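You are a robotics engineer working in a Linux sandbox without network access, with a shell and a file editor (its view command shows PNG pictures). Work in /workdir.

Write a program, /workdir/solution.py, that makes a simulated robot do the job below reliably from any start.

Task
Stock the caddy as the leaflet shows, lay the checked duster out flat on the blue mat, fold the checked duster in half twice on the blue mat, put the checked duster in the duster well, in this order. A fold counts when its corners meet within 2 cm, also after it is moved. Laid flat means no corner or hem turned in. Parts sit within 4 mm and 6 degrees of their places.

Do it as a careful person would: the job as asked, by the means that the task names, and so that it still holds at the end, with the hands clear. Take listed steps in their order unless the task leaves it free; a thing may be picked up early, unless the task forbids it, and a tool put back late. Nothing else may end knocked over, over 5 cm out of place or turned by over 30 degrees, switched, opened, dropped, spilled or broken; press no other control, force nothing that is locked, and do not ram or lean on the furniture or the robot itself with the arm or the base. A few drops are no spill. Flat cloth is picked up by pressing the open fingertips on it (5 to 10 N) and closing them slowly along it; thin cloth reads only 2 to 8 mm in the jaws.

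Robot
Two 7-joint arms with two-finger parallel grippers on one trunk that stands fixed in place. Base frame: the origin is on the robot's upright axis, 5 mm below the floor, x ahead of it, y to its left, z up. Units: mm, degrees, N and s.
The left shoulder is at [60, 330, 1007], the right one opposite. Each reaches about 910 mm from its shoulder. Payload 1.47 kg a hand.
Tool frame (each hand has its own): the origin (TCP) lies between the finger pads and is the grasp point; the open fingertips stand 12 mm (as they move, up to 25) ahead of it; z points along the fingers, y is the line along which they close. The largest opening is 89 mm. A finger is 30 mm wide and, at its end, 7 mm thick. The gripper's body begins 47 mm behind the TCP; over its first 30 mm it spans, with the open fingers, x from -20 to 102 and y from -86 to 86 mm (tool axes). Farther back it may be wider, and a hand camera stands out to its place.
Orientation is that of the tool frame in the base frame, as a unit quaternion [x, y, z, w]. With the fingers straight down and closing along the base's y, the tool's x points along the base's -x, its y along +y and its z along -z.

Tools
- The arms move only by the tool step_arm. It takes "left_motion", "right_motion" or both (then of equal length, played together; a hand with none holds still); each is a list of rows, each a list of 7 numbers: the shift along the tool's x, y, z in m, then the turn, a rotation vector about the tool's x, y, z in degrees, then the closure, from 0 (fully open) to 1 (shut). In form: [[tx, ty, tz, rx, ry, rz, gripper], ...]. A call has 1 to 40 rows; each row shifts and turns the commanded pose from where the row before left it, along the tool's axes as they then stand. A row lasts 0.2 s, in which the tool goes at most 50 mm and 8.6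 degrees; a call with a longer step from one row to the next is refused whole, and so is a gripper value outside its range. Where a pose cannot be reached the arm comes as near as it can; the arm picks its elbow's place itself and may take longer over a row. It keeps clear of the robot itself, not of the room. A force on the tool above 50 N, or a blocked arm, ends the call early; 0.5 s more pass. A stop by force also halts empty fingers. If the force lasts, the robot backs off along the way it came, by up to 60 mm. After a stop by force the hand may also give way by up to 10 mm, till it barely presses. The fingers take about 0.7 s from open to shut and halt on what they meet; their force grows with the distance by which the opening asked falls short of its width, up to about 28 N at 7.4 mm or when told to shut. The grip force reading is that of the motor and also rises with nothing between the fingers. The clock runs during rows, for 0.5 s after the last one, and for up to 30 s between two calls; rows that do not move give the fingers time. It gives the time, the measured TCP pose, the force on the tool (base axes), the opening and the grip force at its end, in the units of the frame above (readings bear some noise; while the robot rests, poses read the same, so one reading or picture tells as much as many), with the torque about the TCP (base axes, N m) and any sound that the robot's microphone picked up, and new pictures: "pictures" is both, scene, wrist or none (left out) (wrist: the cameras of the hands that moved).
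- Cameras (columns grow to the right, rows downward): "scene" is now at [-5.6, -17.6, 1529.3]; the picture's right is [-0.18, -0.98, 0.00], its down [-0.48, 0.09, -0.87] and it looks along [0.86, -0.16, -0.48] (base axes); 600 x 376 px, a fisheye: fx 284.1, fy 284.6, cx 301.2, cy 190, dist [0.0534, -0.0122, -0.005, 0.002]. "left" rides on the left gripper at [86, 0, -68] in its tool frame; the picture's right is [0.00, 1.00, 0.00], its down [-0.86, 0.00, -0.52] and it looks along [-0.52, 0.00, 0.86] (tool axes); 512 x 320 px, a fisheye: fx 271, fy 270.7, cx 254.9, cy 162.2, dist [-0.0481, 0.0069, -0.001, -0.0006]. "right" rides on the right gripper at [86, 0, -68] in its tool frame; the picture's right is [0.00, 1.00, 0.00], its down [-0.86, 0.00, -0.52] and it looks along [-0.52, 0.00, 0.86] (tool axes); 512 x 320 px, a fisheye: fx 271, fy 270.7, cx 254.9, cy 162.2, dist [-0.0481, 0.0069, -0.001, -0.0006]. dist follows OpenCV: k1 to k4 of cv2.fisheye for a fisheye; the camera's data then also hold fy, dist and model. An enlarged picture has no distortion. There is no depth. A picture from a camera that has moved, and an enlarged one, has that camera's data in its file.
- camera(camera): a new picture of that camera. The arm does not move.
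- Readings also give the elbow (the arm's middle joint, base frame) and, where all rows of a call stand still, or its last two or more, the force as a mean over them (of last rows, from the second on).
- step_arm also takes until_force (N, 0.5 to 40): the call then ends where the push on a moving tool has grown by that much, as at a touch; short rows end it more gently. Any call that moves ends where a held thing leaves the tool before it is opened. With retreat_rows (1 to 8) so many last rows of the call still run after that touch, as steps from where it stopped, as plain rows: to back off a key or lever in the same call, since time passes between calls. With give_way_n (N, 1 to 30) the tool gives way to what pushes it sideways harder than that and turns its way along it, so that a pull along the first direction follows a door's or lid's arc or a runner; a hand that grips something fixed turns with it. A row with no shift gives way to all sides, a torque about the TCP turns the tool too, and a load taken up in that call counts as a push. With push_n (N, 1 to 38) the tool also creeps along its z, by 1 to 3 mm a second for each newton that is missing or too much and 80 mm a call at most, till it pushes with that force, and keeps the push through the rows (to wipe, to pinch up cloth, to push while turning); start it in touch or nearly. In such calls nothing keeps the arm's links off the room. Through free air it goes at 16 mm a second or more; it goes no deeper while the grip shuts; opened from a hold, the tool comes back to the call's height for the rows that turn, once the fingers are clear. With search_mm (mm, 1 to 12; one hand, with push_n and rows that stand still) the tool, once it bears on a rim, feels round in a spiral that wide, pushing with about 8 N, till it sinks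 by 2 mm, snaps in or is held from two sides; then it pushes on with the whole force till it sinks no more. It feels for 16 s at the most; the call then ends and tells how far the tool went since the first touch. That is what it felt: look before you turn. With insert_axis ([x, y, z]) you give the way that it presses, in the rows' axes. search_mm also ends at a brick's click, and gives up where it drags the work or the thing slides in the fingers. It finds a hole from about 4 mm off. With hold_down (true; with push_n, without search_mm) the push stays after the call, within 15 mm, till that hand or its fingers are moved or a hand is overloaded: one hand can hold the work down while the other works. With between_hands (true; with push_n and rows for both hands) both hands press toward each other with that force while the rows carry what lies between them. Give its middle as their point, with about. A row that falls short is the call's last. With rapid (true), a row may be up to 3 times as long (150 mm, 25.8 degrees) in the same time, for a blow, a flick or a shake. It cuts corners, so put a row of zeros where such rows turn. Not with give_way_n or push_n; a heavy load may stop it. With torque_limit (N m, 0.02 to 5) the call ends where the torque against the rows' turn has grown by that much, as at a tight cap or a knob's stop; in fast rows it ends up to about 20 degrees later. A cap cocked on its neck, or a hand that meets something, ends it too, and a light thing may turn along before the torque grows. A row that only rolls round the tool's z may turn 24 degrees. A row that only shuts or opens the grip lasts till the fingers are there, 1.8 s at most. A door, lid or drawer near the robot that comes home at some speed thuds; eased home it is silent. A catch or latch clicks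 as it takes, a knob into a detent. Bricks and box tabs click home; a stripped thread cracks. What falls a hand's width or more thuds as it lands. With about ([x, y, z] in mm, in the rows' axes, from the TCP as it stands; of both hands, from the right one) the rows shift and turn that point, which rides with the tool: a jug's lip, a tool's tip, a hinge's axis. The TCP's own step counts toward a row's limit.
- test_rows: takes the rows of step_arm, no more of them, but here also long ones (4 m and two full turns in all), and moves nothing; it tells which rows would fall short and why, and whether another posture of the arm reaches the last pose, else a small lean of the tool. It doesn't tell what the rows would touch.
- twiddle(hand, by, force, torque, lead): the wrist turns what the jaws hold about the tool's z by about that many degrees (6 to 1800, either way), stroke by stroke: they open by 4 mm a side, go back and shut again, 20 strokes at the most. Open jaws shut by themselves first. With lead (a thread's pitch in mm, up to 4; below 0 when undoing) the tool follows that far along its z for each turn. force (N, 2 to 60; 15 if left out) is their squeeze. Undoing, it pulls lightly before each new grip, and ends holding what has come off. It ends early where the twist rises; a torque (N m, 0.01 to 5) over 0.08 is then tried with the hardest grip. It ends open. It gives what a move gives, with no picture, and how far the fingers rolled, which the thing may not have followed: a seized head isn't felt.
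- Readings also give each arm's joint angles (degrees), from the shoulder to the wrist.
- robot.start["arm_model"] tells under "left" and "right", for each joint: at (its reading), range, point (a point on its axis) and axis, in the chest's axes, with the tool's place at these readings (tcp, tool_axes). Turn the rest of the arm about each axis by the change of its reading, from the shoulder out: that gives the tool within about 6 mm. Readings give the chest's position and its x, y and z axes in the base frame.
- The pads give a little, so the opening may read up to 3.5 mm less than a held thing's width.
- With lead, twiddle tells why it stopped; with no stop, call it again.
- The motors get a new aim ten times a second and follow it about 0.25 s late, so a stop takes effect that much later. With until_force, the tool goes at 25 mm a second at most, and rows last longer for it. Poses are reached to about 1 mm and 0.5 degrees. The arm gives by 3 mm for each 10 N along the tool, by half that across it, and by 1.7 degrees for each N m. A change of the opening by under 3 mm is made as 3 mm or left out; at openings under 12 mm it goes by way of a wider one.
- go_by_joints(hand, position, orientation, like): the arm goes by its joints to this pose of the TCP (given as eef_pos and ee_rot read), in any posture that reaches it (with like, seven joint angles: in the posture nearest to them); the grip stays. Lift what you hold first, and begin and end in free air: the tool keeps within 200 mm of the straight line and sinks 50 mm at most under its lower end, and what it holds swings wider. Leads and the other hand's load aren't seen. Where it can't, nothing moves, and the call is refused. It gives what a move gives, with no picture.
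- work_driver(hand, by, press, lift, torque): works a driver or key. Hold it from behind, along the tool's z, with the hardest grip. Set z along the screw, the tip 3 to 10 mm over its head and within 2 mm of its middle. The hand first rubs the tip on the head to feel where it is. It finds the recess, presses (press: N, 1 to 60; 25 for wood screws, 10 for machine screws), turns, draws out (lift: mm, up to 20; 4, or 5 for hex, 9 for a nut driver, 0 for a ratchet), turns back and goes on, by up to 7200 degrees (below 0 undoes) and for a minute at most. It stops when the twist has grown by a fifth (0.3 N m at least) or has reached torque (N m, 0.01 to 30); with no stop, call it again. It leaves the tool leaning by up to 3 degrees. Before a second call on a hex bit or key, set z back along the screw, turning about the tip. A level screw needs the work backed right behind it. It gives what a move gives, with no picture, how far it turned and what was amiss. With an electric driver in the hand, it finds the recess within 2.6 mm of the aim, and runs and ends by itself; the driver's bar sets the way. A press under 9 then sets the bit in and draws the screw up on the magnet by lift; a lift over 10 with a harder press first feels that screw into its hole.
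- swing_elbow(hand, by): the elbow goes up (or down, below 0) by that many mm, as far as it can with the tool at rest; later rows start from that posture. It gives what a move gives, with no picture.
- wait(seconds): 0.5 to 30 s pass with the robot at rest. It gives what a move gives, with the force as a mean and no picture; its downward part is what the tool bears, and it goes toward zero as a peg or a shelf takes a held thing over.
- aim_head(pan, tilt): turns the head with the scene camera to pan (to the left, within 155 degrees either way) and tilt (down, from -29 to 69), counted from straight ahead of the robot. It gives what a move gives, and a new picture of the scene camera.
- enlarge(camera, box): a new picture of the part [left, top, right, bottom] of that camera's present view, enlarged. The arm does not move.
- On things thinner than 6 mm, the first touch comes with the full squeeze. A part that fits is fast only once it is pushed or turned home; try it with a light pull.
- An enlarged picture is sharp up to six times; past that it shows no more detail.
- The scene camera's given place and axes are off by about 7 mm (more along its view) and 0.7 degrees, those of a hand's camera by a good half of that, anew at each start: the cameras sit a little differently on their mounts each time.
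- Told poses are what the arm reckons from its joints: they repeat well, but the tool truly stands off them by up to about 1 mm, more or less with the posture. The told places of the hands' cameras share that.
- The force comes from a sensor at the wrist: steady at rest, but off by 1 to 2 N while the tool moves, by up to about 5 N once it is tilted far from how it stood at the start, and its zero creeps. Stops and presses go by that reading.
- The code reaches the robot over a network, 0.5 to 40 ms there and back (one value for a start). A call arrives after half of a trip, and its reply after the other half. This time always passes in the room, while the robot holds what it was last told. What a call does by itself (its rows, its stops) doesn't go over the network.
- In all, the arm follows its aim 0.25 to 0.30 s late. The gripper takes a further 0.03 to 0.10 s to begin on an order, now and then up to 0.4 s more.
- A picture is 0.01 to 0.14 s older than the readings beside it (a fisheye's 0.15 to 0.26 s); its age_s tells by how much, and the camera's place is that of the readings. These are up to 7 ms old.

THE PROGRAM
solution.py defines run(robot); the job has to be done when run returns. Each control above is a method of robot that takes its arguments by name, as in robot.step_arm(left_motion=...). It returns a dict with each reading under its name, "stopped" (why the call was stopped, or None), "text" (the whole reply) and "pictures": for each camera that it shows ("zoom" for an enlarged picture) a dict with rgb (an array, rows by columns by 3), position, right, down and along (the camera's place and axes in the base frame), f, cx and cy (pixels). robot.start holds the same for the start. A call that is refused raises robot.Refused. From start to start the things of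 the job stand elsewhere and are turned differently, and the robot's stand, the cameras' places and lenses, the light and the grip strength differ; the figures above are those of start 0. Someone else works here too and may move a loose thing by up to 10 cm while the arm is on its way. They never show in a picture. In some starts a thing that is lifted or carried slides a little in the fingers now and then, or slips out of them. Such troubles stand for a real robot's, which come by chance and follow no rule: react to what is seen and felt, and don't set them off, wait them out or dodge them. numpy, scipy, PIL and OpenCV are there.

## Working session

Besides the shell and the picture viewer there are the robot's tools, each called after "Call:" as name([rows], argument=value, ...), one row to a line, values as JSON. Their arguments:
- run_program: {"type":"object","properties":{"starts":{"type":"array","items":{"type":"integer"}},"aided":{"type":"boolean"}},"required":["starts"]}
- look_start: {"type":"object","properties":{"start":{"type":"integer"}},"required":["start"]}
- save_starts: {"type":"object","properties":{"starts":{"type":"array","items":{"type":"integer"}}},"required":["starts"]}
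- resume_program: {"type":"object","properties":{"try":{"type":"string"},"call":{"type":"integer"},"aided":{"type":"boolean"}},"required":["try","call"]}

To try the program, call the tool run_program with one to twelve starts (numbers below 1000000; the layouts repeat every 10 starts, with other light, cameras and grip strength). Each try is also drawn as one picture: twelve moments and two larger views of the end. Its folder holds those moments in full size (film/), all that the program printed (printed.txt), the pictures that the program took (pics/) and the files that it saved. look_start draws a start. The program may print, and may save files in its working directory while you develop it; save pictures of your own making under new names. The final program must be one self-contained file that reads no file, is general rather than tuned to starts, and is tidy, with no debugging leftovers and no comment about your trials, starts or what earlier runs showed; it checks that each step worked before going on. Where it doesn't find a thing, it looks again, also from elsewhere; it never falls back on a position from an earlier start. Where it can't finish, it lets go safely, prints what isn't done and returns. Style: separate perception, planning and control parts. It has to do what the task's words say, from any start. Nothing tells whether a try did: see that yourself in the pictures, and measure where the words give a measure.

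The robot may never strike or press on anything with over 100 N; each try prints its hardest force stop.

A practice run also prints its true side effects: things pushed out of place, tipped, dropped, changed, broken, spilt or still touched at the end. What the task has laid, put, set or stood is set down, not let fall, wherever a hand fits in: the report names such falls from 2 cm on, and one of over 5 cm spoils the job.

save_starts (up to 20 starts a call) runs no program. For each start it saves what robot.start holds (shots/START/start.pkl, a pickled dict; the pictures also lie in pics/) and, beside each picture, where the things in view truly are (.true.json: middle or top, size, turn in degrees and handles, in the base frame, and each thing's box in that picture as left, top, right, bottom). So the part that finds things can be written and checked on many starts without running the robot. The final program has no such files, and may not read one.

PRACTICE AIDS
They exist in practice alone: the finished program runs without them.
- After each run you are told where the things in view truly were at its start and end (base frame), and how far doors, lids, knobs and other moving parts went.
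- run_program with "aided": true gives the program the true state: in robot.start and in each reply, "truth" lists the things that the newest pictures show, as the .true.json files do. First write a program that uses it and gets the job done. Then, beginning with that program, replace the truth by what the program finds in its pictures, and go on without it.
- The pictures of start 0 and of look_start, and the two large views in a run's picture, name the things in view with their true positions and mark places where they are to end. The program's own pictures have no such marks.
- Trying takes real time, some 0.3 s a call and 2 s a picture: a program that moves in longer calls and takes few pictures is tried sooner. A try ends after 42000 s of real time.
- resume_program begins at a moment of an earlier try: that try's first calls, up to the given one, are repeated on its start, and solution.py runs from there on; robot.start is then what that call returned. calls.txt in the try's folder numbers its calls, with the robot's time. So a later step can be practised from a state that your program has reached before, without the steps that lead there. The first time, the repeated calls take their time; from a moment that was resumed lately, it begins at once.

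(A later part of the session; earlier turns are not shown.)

```bash
cd /workdir && cat build.sh && wc -l src/*.py && grep -n "MOST_JUTTING" src/*.py
```

```text
#!/bin/bash
# build.sh exp/NAME.py -> dev build with that run(); build.sh final -> stripped build
cd /workdir
if [ "$1" = final ]; then cat src/p[0-9]*.py | grep -v '# DEV' > solution.py
else cat src/p[0-9]*.py src/dev.py "$@" > solution.py; fi
python3 -m py_compile solution.py && wc -l solution.py
    88 src/dev.py
    85 src/explib.py
   195 src/p1_base.py
   196 src/p2_models.py
   264 src/p3_see.py
   270 src/p4_parts.py
   244 src/p5_cloth.py
   149 src/p6_plan.py
   271 src/p75_clothplan.py
   142 src/p7_partplan.py
   215 src/p8_control.py
    77 src/p90_site.py
   208 src/p92_stock.py
   519 src/p94_duster.py
    66 src/p96_run.py
  2989 total
src/p94_duster.py:11:MOST_JUTTING = 15
src/p94_duster.py:457:        if max(corner.bluntness, abs(corner.lopsidedness), self.outline_in(view).setback(corner)) >= MOST_JUTTING:
src/p94_duster.py:518:        if not square.has_layers(4) or square.setback(square.corners[2]) > MOST_JUTTING:
```

```bash
cd /workdir && cat src/p96_run.py
```

```text
# ======================================================================================
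# The job: all of it
# ======================================================================================

STEPS = ("stocking the caddy", "laying the duster out flat", "folding it twice", "putting it in the well")
DUSTER_TRIES = 6


class Job:
    """Takes the steps in their order, and keeps the list of those that are not done."""

    def __init__(self, robot):
        self.site, self.to_do, self.handler = Site(robot), STEPS, None
        DEV["site"] = self.site  # DEV

    def work(self):
        self.site.survey()
        self.stock_caddy()
        log("STOCKED")  # DEV
        self.tidy_duster()
        # The parts are looked over once more, as the duster has passed close by them.
        self.to_do = STEPS[:1]
        self.stock_caddy()

    def stock_caddy(self):
        stocker = self.handler = Stocker(self.site)
        stocker.stock()
        if stocker.missing():
            raise Trouble("not in place: " + ", ".join(part.name for part in stocker.missing()))

    def tidy_duster(self):
        """Whatever goes wrong with the duster, it is laid out anew."""
        duster = self.handler = Stower(self.site)
        for attempt in range(DUSTER_TRIES):
            try:
                self.to_do = STEPS[1:]
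                sheet, corners = duster.spread(-45 if attempt else 180)
                self.to_do = STEPS[2:]
                square = duster.fold_twice(sheet, corners)
                self.to_do = STEPS[3:]
                return duster.stow(square)
            except Trouble:
                log("TROUBLE!", traceback.format_exc().splitlines()[-1])  # DEV
                if attempt == DUSTER_TRIES - 1:
                    raise
                duster.let_go()

    def clear_hands(self, after_mishap):
        if after_mishap and self.handler:
            self.handler.let_go()
        self.site.arms.closure.update(dict.fromkeys(HANDS, 0.0))
        self.site.arms.park(PARKED)


def run(robot):
    job, mishap = Job(robot), False
    try:
        job.work()
    except Exception as trouble:
        log(traceback.format_exc())  # DEV
        mishap = True
        print(f"Not done: {', '.join(job.to_do)} ({trouble}).")
    with contextlib.suppress(Trouble, robot.Refused):
        job.clear_hands(mishap)
```

```bash
cd /workdir && cat src/p94_duster.py
```

```text
# ======================================================================================
# The job: the duster
# ======================================================================================

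TIP_DEPTH, DEEP_DEPTH, SPREADING_ROUNDS = 19, 28, 20
# The bluntness from which a corner's tip is taken to curl upward, and to be turned in.
CURLED_UP, TURNED_IN = 6, 17
# How far a folded layer may be seen to jut out; its curled tip may lie a few mm farther off.
MOST_JUTTING = 15


class ClothHandler:
    """Looks at the duster, pinches it and lets it go."""

    def __init__(self, site):
        self.site, self.arms, self.mat = site, site.arms, site.mat
        self.ahead, self.left = site.mat.R[:, 0], site.mat.R[:, 1]
        sheet = self.look()
        self.warmth, foot = sheet.warmth, leaflet_foot(sheet.view, self.mat)
        self.leaflet = [box.placed(self.mat) for box in leaflet_boxes(foot)]
        self.relief = site.relief(self.leaflet)
        # Where its far left corner is to lie (in the mat's frame): as nearly between the arms as the mat allows.
        self.far_hem = min(115, foot - 40)
        self.left_hem = float(np.clip(100 - self.mat.p[1], 100, 215))
        DEV["D"] = self; log("foot", foot, self.far_hem, self.left_hem)  # DEV

    def outline_in(self, view, near=None):
        """The duster on the mat; near the table's front edge, with what juts out over it."""
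        if near is not None and self.mat.local(near)[0] < TABLE_EDGE + 30:
            frame = self.mat * Pose([TABLE_EDGE + 35, -4, 0])
            return Silhouette(view, frame, (90, MAT_SIZE[1] / 2 + 10), least_light=0.5, near=near)
        return Silhouette(view, self.mat * Pose([-6, -4, 0]), MAT_SIZE / 2 + [7, 10], near=near)

    def look(self, hands=HANDS):
        """The duster on the mat, seen from the head with these hands out of the way."""
        self.arms.park({hand: CLEAR_OF_MAT[hand] for hand in hands})
        DEV["tag"] = "s"  # DEV
        sheet = self.outline_in(self.site.cameras.look("scene", self.mat.p, 300))
        log_cloth(self, sheet)  # DEV
        return sheet

    def refind(self, view, tip, reach):
        found = self.outline_in(view, tip.p + 8 * tip.inward).refind(tip, reach)
        if found is None:
            raise Trouble("the duster has been moved")
        return found

    def approach(self, paths):
        """Moves these hands, while a hand that has nothing to do goes out of their way."""
        idle = {hand: CLEAR_OF_MAT[hand] for hand in HANDS if not self.arms.holds(hand)
                and norm(self.arms.pose(hand).p - CLEAR_OF_MAT[hand].p) > 10}
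        self.arms.travel({**idle, **paths}, settle=3)

    def view_from_above(self, hand, point, radius):
        self.arms.closure[hand] = 0.0
        self.approach({hand: peek_pose(hand, point)})
        DEV["tag"] = "peek"  # DEV
        return self.site.cameras.look(hand, point, radius)

    def close_view(self, tip):
        """A tip as the nearer hand's camera sees it from straight above, where its height does not matter."""
        hand = min(HANDS, key=lambda side: abs(norm(tip.p - SHOULDERS[side]) - 650))
        return self.view_from_above(hand, tip.p, 100)

    def peek(self, tip):
        return self.refind(self.close_view(tip), tip, 35)

    def hover(self, pinches):
        for hand, pinch in pinches.items():
            self.arms.closure[hand] = closure_for(pinch.opening)
        self.approach({hand: pinch.pose.shifted(160 * UP) for hand, pinch in pinches.items()})
        self.arms.move({hand: pinch.pose.shifted(PINCH_HOVER * UP) for hand, pinch in pinches.items()}, settle=3)

    def set_down(self, pinches):
        arms = self.arms
        for hand, pinch in pinches.items():
            arms.closure[hand] = closure_for(pinch.opening)
        arms.move({hand: [pinch.pose.shifted(rise * UP - pinch.shift) for rise in (35, 9)]
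                   for hand, pinch in pinches.items()}, speed=90)
        for hand in pinches:
            arms.touch(hand, arms.pose(hand).shifted(-25 * UP), 3, speed=12)

    def stroke(self, pinches, force, opening):
        """Sets the fingertips down and moves them along the cloth to this opening."""
        arms = self.arms
        self.set_down(pinches)
        arms.press_and_grip({hand: pinch.shift for hand, pinch in pinches.items()}, force, opening)
        forces = [arms.force(hand) for hand in pinches]  # DEV
        arms.firm_up(pinches, 9)
        arms.lift(pinches, 14, 60)
        log("gather" if opening == 0 else "smooth", DEV["n"], [(h, self.mat.local(p.point)[:2], tool_coordinates(h, p.pose)[3:].round(), p.opening, arms.opening(h)) for h, p in pinches.items()], forces)  # DEV

    def gather(self, pinches):
        self.stroke(pinches, 7, 0)

    def take(self, pinches, reach=35):
        """Pinches tips one after the other, each where the hand's camera finds it."""
        self.hover(pinches)
        for hand, pinch in pinches.items():
            for deeper in (0, 4, 9, 16):
                DEV["tag"] = "hover"  # DEV
                view = self.site.cameras.look(hand, pinch.tip.p, 65 + reach)
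                aimed = pinch.aimed_at(self.refind(view, pinch.tip, reach), deeper)
                if any(arm_gap(aimed, Option(side, self.arms.pose(side), 0)) < -8 for side in HANDS if side != hand):
                    raise Trouble("the hands are in each other's way")
                self.gather({hand: aimed})
                if self.arms.opening(hand) > DOUBLED_CLOTH:
                    break
                self.arms.move({hand: aimed.pose.shifted(6 * UP)}, speed=60)
                self.arms.grip({hand: aimed.opening})
                self.arms.move({hand: pinch.pose.shifted(PINCH_HOVER * UP)}, speed=120, settle=3)
            else:
                raise Trouble("the duster could not be pinched")

    def rise(self, hands):
        self.arms.lift(hands, 30, 60)
        self.arms.lift(hands, 170, 200)

    def release(self, hands):
        self.arms.grip(dict.fromkeys(hands, RELEASE_OPENING))
        self.arms.play(self.arms.rows_along({hand: [self.arms.pose(hand) * Pose(-32 * UP)] for hand in hands}, 50))
        self.arms.grip(dict.fromkeys(hands, 3 * RELEASE_OPENING))
        self.arms.lift(hands, 150, 200)

    def lay_down(self, paths, speed):
        """Follows the paths, lets go at their ends and rises."""
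        self.arms.move(paths, speed=speed, loaded=True)
        log_truth(self, "down")  # DEV
        self.release(paths)

    def carry(self, pinches, paths):
        """Pinches the cloth and lays it down along the paths."""
        self.hover(pinches)
        self.stroke(pinches, 5, 0)
        if not all(map(self.arms.holds, pinches)):
            raise Trouble("the fingers did not catch the duster")
        self.lay_down(paths, 90)

    def shove(self, points, motions, opening):
        """Presses open fingers on the cloth at these points, from left to right, and slides it through the motions."""
        crews = [[hand] for hand in HANDS] if len(points) == 2 else [HANDS]
        presses = choose([[press for hand in crew
                           for press in shoving_options(hand, point, self.left, opening, motions, self.relief)]
                          for crew, point in zip(crews, points)])
        self.hover(presses)
        self.set_down(presses)
        self.arms.wipe({hand: [motion * self.arms.pose(hand) for motion in motions] for hand in presses}, 3)
        log("slid", [(h, p.tilt, self.arms.force(h)) for h, p in presses.items()])  # DEV
        self.rise(presses)
        return self.look()

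    def let_go(self):
        """Frees the hands: they back away from the table's edge, or trail what they hold onto the mat, and rise."""
        arms = self.arms
        arms.aims.clear()
        for hand in HANDS:
            if np.all(self.mat.local(arms.pose(hand).p)[::2] < (TABLE_EDGE, 50)):
                arms.grip({hand: max(arms.opening(hand), 30)})
                arms.play(arms.rows_along({hand: [arms.pose(hand).shifted(-40 * self.ahead)]}, 50))
        self.raise_empty_hands()
        for hand, other in itertools.permutations(HANDS):
            if arms.holds(other) and not arms.holds(hand):
                arms.play(arms.rows_along({hand: [CLEAR_OF_MAT[hand]]}, 120))
        for _ in range(3):
            poses = {hand: arms.pose(hand) for hand in HANDS if arms.holds(hand)}
            if poses and not arms.play(arms.rows_along(plan_putting_back(poses, self.mat), 100)):
                self.release(poses)
        arms.grip(dict.fromkeys(HANDS, 30))
        self.raise_empty_hands()

    def raise_empty_hands(self):
        arms, level = self.arms, self.mat.p[2] + 180
        arms.lift([hand for hand in HANDS if not arms.holds(hand) and arms.pose(hand).p[2] < level], 170, 120)


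class Spreader(ClothHandler):
    """Turns the heap into a flat square."""

    def spread(self, loose_side=180):
        """Lays the duster out flat and true; gives it and its corners. A heap is first taken at loose_side."""
        setbacks = smoothings = refusals = 0
        for attempt in range(SPREADING_ROUNDS):
            corners = None
            try:
                sheet = self.fetch()
                if sheet.lies_open(20):
                    sheet, corners = self.smooth_corners(sheet)
                    smoothings += 1
                if corners and sheet.lies_open(13):
                    if self.suits_folding(sheet, corners, refusals):
                        record(self, "FLAT", corners); log("FLAT")  # DEV
                        return sheet, corners
                    refusals += 1
                rank = setbacks // 2 + (smoothings % 3 == 0 and bool(corners))
                pinches, yaws = self.take_hem(sheet, corners, rank) or self.draw_out(sheet, loose_side)
                self.lay_out(pinches, yaws, self.stretch(pinches, yaws))
                setbacks = 0
            except Trouble:
                setbacks += 1
                log("TROUBLE", traceback.format_exc().splitlines()[-1])  # DEV
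                self.let_go()
                if setbacks == 7:
                    raise
            loose_side = 180 + 70 * np.sin(2 * attempt + 1)
        raise Trouble("the duster does not lie flat")

    def fetch(self):
        """Gives the duster on the mat, after bringing it back from the table's edge, the well or the way to it."""
        for _ in range(3):
            sheet = self.look()
            if sheet.share > 0.12 and self.mat.local(sheet.middle)[1] < 190:
                depths = self.mat.local(sheet.outline)[:, 0]
                if np.sum(depths < TABLE_EDGE + 5) > 100 and depths.max() < self.far_hem - 25:
                    return self.shove(sheet.inner_points()[:1], [Pose(45 * self.ahead)], 80)
                return sheet
            self.arms.park(PARKED)
            frame = self.site.caddy * Pose([-30, -110, 5])
            sheet = Silhouette(self.site.cameras.look("scene", frame.p, 300), frame, (190, 220), 0.72 * self.warmth)
            self.carry(*plan_fetching(sheet.inner_points(), self.relief))
        raise Trouble("the duster does not come back onto the mat")

    def smooth_corners(self, sheet):
        """Measures the corners closely and smooths blunt ones; gives the sheet and, if all four show, the corners."""
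        for tolerances in ((8, -np.inf, -np.inf, 8), (14,) * 4, (np.inf,) * 4):
            sheet = sheet if self.lies_square(sheet) else self.straighten(sheet)
            try:
                corners = [self.peek(corner) for corner in sheet.corners]
            except Trouble:
                return sheet, None
            log("peek", DEV["n"], [(self.mat.local(t.p)[:2].round(), round(t.bluntness)) for t in corners]); DEV["quad"] = sheet; record(self, "PEEK", corners)  # DEV
            blunt = [corner for corner, tolerance in zip(corners, tolerances) if corner.bluntness > tolerance]
            if not blunt:
                return sheet, corners
            for corner in blunt:
                self.smooth(corner)
            sheet = self.look()

    def smooth(self, corner):
        """Strokes a corner outward. Its tip may cling to the finger, so the other hand holds the cloth down after."""
        plan = plan_smoothing(corner, self.relief)
        if plan:
            (hand, stroke), (other, pin) = plan.items()
            self.hover(plan)
            self.stroke({hand: stroke}, 5, SMOOTHING_SPAN)
            self.arms.move({other: pin.pose.shifted(20 * UP)}, speed=90)
            self.arms.press([other], 9, rows=14, hold_down=True)
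            self.arms.lift([hand], SMOOTHING_LIFT, 80)
            log("lifted", self.arms.force(hand), self.arms.force(other))  # DEV
            self.rise([other])

    def lies_square(self, sheet):
        """Whether an open cloth lies wholly on the mat, and along its sides."""
        return np.all(np.abs(self.mat.local(sheet.outline)[:, :2]) < MAT_SIZE / 2) and abs(sheet.skew()) < 12

    def straighten(self, sheet):
        goal = self.mat([self.far_hem - DUSTER_SIZE / 2 + 6, self.left_hem - DUSTER_SIZE / 2, 0])
        lead = sheet.middle + 70 * unit(goal - sheet.middle)
        return self.shove([lead], [displacement(sheet.middle, goal, -sheet.skew())], 80)

    def suits_folding(self, sheet, corners, leniency):
        """Whether the cloth lies flat and true, and has a far corner that will not gape once it is turned over."""
        log("misfit", fold_misfit(sheet.quad()), fold_misfit(np.array([c.apex for c in corners])), self.lies_square(sheet))  # DEV
        return (max(corner.bluntness for corner in corners) <= TURNED_IN + leniency / 2 and self.lies_square(sheet)
                and fold_misfit(sheet.quad()) < 10 + 2 * leniency and sheet.share > 1 - leniency / 200
                and fold_misfit([corner.apex for corner in corners]) < 15 + 2 * leniency
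                and max(corner.bluntness for corner in corners[1:3]) > CURLED_UP - leniency ** 2)

    def draw_out(self, sheet, side):
        """Lifts the heap by its tip on this side and trails it across the mat; the left hand takes the trailing end."""
        pinches = choose([tip_options("right", sheet.extreme(toward(side)), DEEP_DEPTH, self.relief)])
        stations = [(pinches["right"].point + 180 * UP, pinches["right"].yaw),
                    *((self.mat([-60, y, z]), -30) for y, z in ((190, 390), (165, 340), (20, 150), (-60, 85)))]
        path = plan_route(pinches, {"right": stations}, self.relief)["right"]
        self.take(pinches, reach=60)
        self.arms.move({"right": path[:2]}, speed=180, settle=4)
        self.arms.move({"right": path[2:]}, speed=140)
        tail = self.look(["left"]).extreme(self.left)
        left = choose([tip_options("left", tail, DEEP_DEPTH, self.relief), [Option("right", path[-1], 0)]],
                      rises=(0, PINCH_HOVER, 160))["left"]
        self.take({"left": left}, reach=60)
        return {"left": left, **pinches}, {"left": -45, "right": 45}

    def take_hem(self, sheet, corners, rank):
        """Pinches the two tips that most likely are the ends of a hem, or the pair of this rank after them, if any.

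        Gives the pinches and how each is to be turned. Once all corners show, the blunter ones are taken.
        """
        if sheet.share < 0.42:
            return None
        if corners:
            pairs = [((a.bluntness + b.bluntness) / 30, (a, b)) for a, b in zip(corners, corners[1:] + corners[:1])]
        else:
            pairs = [(sheet.hem_likeness(a, b), (a, b)) for a, b in itertools.combinations(sheet.tips(), 2)
                     if norm(a.p - b.p) > 130]
        plans = []
        for merit, pair in sorted(pairs, key=lambda scored: -scored[0])[:5]:
            for tips in (dict(zip(HANDS, pair)), dict(zip(HANDS, pair[::-1]))):
                line = unit(tips["left"].p - tips["right"].p)
                face = np.sign(np.cross(line, sheet.middle - tips["right"].p)[2])
                goals = {hand: Tip(self.mat([self.far_hem, y, 0]), face * unit(-self.ahead + side * self.left))
                         for hand, y, side in (("left", self.left_hem, -1), ("right", self.left_hem - DUSTER_SIZE, 1))}
                if line @ self.left > -0.3:
                    with contextlib.suppress(Trouble):
                        pinches = choose([tip_options(hand, tip, TIP_DEPTH if tip.trueness > 0.55 else DEEP_DEPTH,
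                                                      self.relief, goals[hand]) for hand, tip in tips.items()],
                                         rises=(0, -PINCH_HOVER))
                        cost = sum(pinch.cost for pinch in pinches.values()) / 500 - 0.1 * line @ self.left
                        plans.append((merit - cost, pinches, goals))
                        log("   pair", [(self.mat.local(t.p)[:2].round(), t.trueness) for t in tips.values()], merit, cost)  # DEV
        if len(plans) <= rank:
            return None
        _, pinches, goals = sorted(plans, key=lambda plan: -plan[0])[rank]
        self.take(pinches, reach=50)
        return pinches, {hand: pinches[hand].yaw_for(goal.inward, goal.p) for hand, goal in goals.items()}

    def stretch(self, pinches, yaws):
        """Lifts the cloth and draws the hands apart until it is taut; gives the width between them."""
        held = np.array([self.arms.pose(hand)(pinches[hand].pose.local(pinches[hand].point)) for hand in HANDS])
        held[:, 2] = self.mat.p[2] + 110
        slack = np.clip(norm(held[0] - held[1]), 130, 215)
        goals, stations = self.mat([(-80, 185, 310), (-80, 185 - slack, 310)]), {}
        for k, hand in enumerate(HANDS):
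            yaw = tool_coordinates(hand, self.arms.pose(hand))[3]
            stations[hand] = [(wheeling(held, goals, share)[k], yaw + share * (yaws[hand] - yaw))
                              for share in (0.1, 0.3, 0.5, 0.75, 1)]
        paths = plan_route(pinches, stations, self.relief)
        self.arms.move(paths, speed=160, loaded=True)
        self.arms.touch("right", paths["right"][-1].shifted((slack - 420) * self.left), 2.5)
        width = norm(self.arms.pose("left")([0, 0, 25]) - self.arms.pose("right")([0, 0, 25]))
        log("width", width, self.arms.force("right"), [self.arms.opening(h) for h in HANDS])  # DEV
        if min(map(self.arms.opening, HANDS)) < 1:
            raise Trouble("the duster slipped out of the fingers")
        return width

    def lay_out(self, pinches, yaws, width):
        """Lets the cloth hang in front of the table and draws it over the edge onto the mat."""
        inset = norm(pinches["left"].point - pinches["left"].tip.p) / np.sqrt(2)
        end = self.far_hem - inset - np.interp(width, (285, 335), (0, 45))
        left = min(max(self.left_hem - inset, width - 205), 195)
        stations = {hand: [(self.mat([x, left + offset, z]), yaws[hand])
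                           for x, z in ((-250, 295), (-250, 200), (-150, 90), (end - 40, 22), (end, 4))]
                    for hand, offset in (("left", 0), ("right", 4 - width))}
        self.lay_down(plan_route(pinches, stations, self.relief), 140)


class Folder(Spreader):
    """Folds the duster: takes its near hem over the table's edge, turns it over and lays that hem on the other one."""

    def swivel(self, sheet, width, way=1):
        """Slides cloth of this width to the mat's front with a quarter turn to the left (1) or the right (-1)."""
        quad, goal = sheet.quad(), self.mat([width / 2 - 180, np.clip(-self.mat.p[1], 0, 95), 0])
        middle, spin, room = quad.mean(0), 90 * way - sheet.skew(), MAT_SIZE / 2 + 5 - norm(quad[2] - quad[0]) / 2
        pivot = self.mat([*np.clip(self.mat.local(goal)[:2], -room, room), 0])
        stations = ((pivot, spin / 20), (pivot, spin / 2), (pivot, spin * 0.9), (goal, spin))
        return self.shove([middle], [displacement(middle, *station) for station in stations], 80)

    def push_over_edge(self, sheet, layers):
        """Slides the cloth until its near hem juts out over the table's edge; gives the head's view and the corners."""
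        right, left = self.peek(sheet.corners[0]).p, self.peek(sheet.corners[3]).p
        middle, along = (right + left) / 2, unit(left - right)
        side = min(self.mat.local(middle)[1], 170 - norm(left - right) / 2)
        goal = self.mat([TABLE_EDGE - OVERHANGS[layers], side, 0])
        motion, inward = displacement(middle, goal, heading(self.left) - heading(along)), np.cross(along, UP)
        if layers == 1:
            slid = self.shove([left + 60 * inward - 50 * along, right + 60 * inward + 50 * along], [motion], 60)
        else:
            slid = self.shove([middle + 75 * inward], [motion], 80)
        DEV["F"] = dict(K0=self.mat.local(true_corners()), n0=DEV["n"], rigid=self.mat.local(motion(np.array([left, right])))) if DEV["truth"] else {}  # DEV
        return slid.view, [self.peek(Tip(motion(corner.p), motion.R @ corner.inward)) for corner in sheet.corners]

    def scoop(self, grips, layers):
        """Raises the lower fingers under the jutting hem at these places, and shuts the upper ones on it."""
        arms = self.arms
        arms.closure.update(dict.fromkeys(grips, closure_for(SCOOP_OPENING)))
        self.approach(side_paths(self.relief, grips, [(-10, 30, 170, 0)], SCOOP_OPENING))
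        for _ in range(2):
            path = functools.partial(side_paths, self.relief, grips)
            arms.move(path(SCOOPING, SCOOP_OPENING), speed=70, settle=0)
            joints(self, "low"); wrists(self, "under", hands=grips)  # DEV
            arms.move(path(RAISING, SCOOP_OPENING), speed=30, settle=1)
            wrists(self, "scooped", hands=grips)  # DEV
            arms.move_and_grip(path([(0, 3, 2, 0)], 36), 36, 30)
            arms.move_and_grip(path([(0, 0, 3, 0)]), 0, 12)
            arms.firm_up(grips, 19)
            wrists(self, "shut", hands=grips); DEV["F"]["op"] = [arms.opening(h) for h in HANDS]  # DEV
            grips = {hand: grip for hand, grip in grips.items()
                     if not 0.8 * LAYER * layers < arms.opening(hand) < LAYER * layers + 2.5}
            if not grips:
                return
            arms.move_and_grip(side_paths(self.relief, grips, [(-3, 5, 0, 0)], 36), 36, 30)
            arms.move_and_grip(side_paths(self.relief, grips, [(-32, 45, 20, 0)], SCOOP_OPENING), SCOOP_OPENING, 50)
        raise Trouble("the fingers did not catch the hem")

    def take_corners(self, sheet, layers, hands):
        """Grips the near corners by their faces; gives the head's view and the corners from before, and the grips.

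        Only the open cloth is wide enough for both hands to do so at once.
        """
        for _ in range(3):
            if not sheet.has_layers(layers):
                break
            try:
                view, corners = self.push_over_edge(sheet, layers)
                grips = {hand: vec(SCOOP_X, self.mat.local(corners[k].p)[1] - OUTWARD[hand] * SCOOP_DEPTHS[layers], 0)
                         for hand, k in zip(hands, (3, 0))}
                for crew in [hands] if layers == 1 else [[hand] for hand in hands]:
                    self.scoop({hand: grips[hand] for hand in crew}, layers)
                return view, corners, grips
            except Trouble:
                log("TROUBLE", traceback.format_exc().splitlines()[-1])  # DEV
                self.let_go()
                sheet = self.fetch()
        raise Trouble("the duster's corners could not be taken")

    def fold(self, sheet, layers, weights):
        """Folds the near half of the cloth onto the far half; weights tell how much the left and right side matter."""
        arms, mat, relief = self.arms, self.mat, self.relief
        before, (right, far_right, far_left, left), grips = self.take_corners(sheet, layers, HANDS)
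        held, free = mat.local([left.apex, right.apex]), mat.local([far_left.apex, far_right.apex])
        arms.move(side_paths(relief, grips, PULLING), speed=80, loaded=True)
        joints(self, "pulled"); DEV["tag"] = "pulled"  # DEV
        after = self.site.cameras.look("scene", mat.p, 300)
        pulled = mat.local([follow_corner(corner, before, after, mat.R @ PULLED) for corner in (far_left, far_right)])
        spin = heading(pulled[0] - pulled[1]) - heading(free[0] - free[1])
        pull = displacement(free.mean(0), pulled.mean(0) + CREEP, spin)
        motion = pull * best_fold(held, free, weights)
        places = {hand: motion(grip) for hand, grip in grips.items()}
        DEV["F"].update(tips=[mat.local(arms.pose(h)([0, 0, 25])) for h in HANDS], held=held, free=free, pulled=pulled, grips=grips, places=places, aimed=motion(held), K1=mat.local(true_corners()), n1=DEV["n"]) if DEV["truth"] else None  # DEV
        arms.move(plan_turning_over(relief, grips, places), speed=75, loaded=True)
        wrists(self, "down"); joints(self, "down"); log_truth(self, "down"); DEV["F"].update(K2=mat.local(true_corners()), tips2=[mat.local(arms.pose(h)([0, 0, 25])) for h in HANDS]) if DEV["truth"] else None  # DEV
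        if min(map(arms.opening, HANDS)) < 0.7:
            raise Trouble("the duster slipped out of the fingers")
        arms.move_and_grip(side_paths(relief, places, WITHDRAWING[:1], SIDE_RELEASE), SIDE_RELEASE, 20)
        arms.move(side_paths(relief, places, WITHDRAWING[1:2], SIDE_RELEASE), speed=60, settle=0)
        arms.move(side_paths(relief, places, WITHDRAWING[2:], SIDE_RELEASE), settle=0)
        return self.look()

    def press_crease(self, sheet):
        """Presses both ends of the near side down, so that no loop stands there."""
        right, _, _, left = sheet.quad()
        along = unit(left - right)
        points = np.array([left - 48 * along, right + 48 * along]) + 10 * np.cross(along, UP)
        presses = choose([pinch_options(hand, point, along, 60, self.relief) for hand, point in zip(HANDS, points)])
        self.hover(presses)
        self.arms.move({hand: press.pose.shifted(22 * UP) for hand, press in presses.items()}, speed=90)
        self.arms.press(HANDS, 6, rows=16)
        self.rise(HANDS)
        return self.look()

    def corners_meet(self, square):
        """Whether no corner juts out of the stack, and the fingertips feel all its layers within 2 cm of its point."""
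        view, heights = self.close_view(square.corners[3]), []
        corner = self.refind(view, square.corners[3], 35)
        log("CHECK setback", self.outline_in(view).setback(corner), round(corner.bluntness), round(corner.lopsidedness))  # DEV
        if max(corner.bluntness, abs(corner.lopsidedness), self.outline_in(view).setback(corner)) >= MOST_JUTTING:
            return False
        self.arms.closure["left"] = 1.0
        self.approach({"left": probing_pose("left", corner, 45).shifted(60 * UP)})
        for depth in (45, 17):
            pose = probing_pose("left", corner, depth)
            self.arms.move({"left": [pose.shifted(rise * UP) for rise in (35, 12)]}, speed=90, settle=1)
            self.arms.press(["left"], 5)
            heights.append(self.arms.pose("left").p[2])
            self.arms.lift(["left"], 30, 60)
        self.arms.lift(["left"], 150, 200)
        DEV["probes"] = heights; DEV["v1"] = self.mat.local(corner.p); log("CHECK", heights[1] - heights[0])  # DEV
        return heights[1] > heights[0] - LAYER / 2

    def fold_twice(self, sheet, corners):
        """Leaves a square with the duster's four corners at the near left.

        The far corner that curls up the more ends on top, where it is turned over and curls toward the others.
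        """
        left_on_top = corners[2].bluntness > min(corners[1].bluntness - 2, CURLED_UP + 4)
        strip = self.fold(sheet, 1, (1, 1))
        record(self, "F1", strip); log("LEFT ON TOP", left_on_top)  # DEV
        if not strip.has_layers(2):
            raise Trouble("the first fold went wrong")
        strip = self.swivel(self.press_crease(strip), DUSTER_SIZE, 1 if left_on_top else -1)
        record(self, "TURNED", strip)  # DEV
        square = self.fold(strip, 2, (1, 0.2) if left_on_top else (0.2, 1))
        record(self, "F2", square)  # DEV
        if not square.has_layers(4):
            raise Trouble("the second fold went wrong")
        for _ in range(1 if left_on_top else 2):
            square = self.swivel(square, DUSTER_SIZE / 2)
        if not self.corners_meet(square):
            raise Trouble("the duster's corners do not meet")
        return self.look()


class Stower(Folder):
    """Stows the folded duster."""

    def find_caddy(self):
        """Looks where the caddy stands by now."""
        self.arms.park(PARKED)
        self.site.follow_caddy(self.site.cameras.look("scene", self.site.caddy([-60, TILE_PLACES[0], 20]), 280))
        self.relief = self.site.relief(self.leaflet)

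    def stow(self, square):
        """Takes the four corners together over the table's edge, and trails the cloth behind them into the well."""
        record(self, "PROBED", square)  # DEV
        self.find_caddy()
        arms, caddy = self.arms, self.site.caddy
        grips = self.take_corners(square, 4, ["left"])[2]
        arms.move(side_paths(self.relief, grips, [(5, 0, 35, 0)]), speed=70, settle=0)
        path = plan_stowing(arms.pose("left"), caddy, self.relief)["left"]
        arms.move({"left": path}, speed=80, loaded=True)
        log_truth(self, "down")  # DEV
        # The finger that stands on the top layer keeps its place while the jaws open.
        arms.move_and_grip({"left": [path[-1].shifted(RELEASE_OPENING / 2 * caddy.R[:, 0])]}, RELEASE_OPENING, 12)
        self.release(["left"])
        square = Silhouette(self.view_from_above("left", caddy.p, 150), caddy, (WELL_SIZE / 2,) * 2)
        record(self, "WELL", square); log("CHECK well", square.setback(square.corners[2]))  # DEV
        if not square.has_layers(4) or square.setback(square.corners[2]) > MOST_JUTTING:
            raise Trouble("the duster does not lie folded in the well")
```

```bash
cd /workdir && ./build.sh final && awk 'length>120' solution.py | wc -l && grep -nE "DEV|log\(|truth|open\(|traceback" solution.py; python3 -m pyflakes solution.py 2>/dev/null | head; cp solution.py old/final_135.py; sed -n 1,40p solution.py
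```

```text
2756 solution.py
0
208:MOUNT_DEVIATION = (5, 5, 5, 0.6, 0.6, 0.6)
551:            inside = np.log(view.value + 10) if rim.mark == "bright" else view.likeness(rim.mark)
625:    prior, results = (*MOUNT_DEVIATION, *frame_prior), []
768:    picture = np.log(cv2.resize(view.rgb, None, fx=shrink, fy=shrink, interpolation=cv2.INTER_AREA) + 15)
833:    """Fits a pose that is near the truth; gives its score and the pose.
1077:    def lies_open(self, raggedness):
2386:                if sheet.lies_open(20):
2389:                if corners and sheet.lies_open(13):
"""Stock a blackboard caddy, then spread, fold and stow the checked duster.

Lengths are in mm and angles in degrees, in the robot's base frame unless said otherwise.
The file has five parts: models of the things, perception, planning, control and the job.
"""
import contextlib
import functools
import itertools
from dataclasses import dataclass, replace

import cv2
import numpy as np
from scipy import ndimage
from scipy.spatial.transform import Rotation

# ======================================================================================
# Geometry and models of the things
# ======================================================================================

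UP = np.array([0.0, 0.0, 1.0])
HANDS = ("left", "right")


class Trouble(Exception):
    """A step did not work out as planned."""


def vec(*values):
    return np.array(values, float)


def norm(v):
    return np.linalg.norm(v, axis=-1)


def unit(v):
    v = np.asarray(v, float)
    return v / np.maximum(norm(v), 1e-9)[..., None]
```

```bash
cd /workdir && cmp solution.py old/final_135.py && ls -dt tries/* runs/* 2>/dev/null | head -5; ls
```

```text
runs/134_start233
runs/134_start230
runs/134_start234
runs/134_start238
runs/134_start232
__pycache__
build.sh
exp
last.sh
lg.sh
lib.py
mk.sh
mksite.py
mont.py
old
ortho.py
pick.py
pics
res.sh
runs
shots
show.py
sm.sh
solution.py
src
src_040
src_064
src_090
src_094
src_097
src_104
src_109
src_110
src_111
src_117
src_120
src_122
src_133
start0
tmp
```

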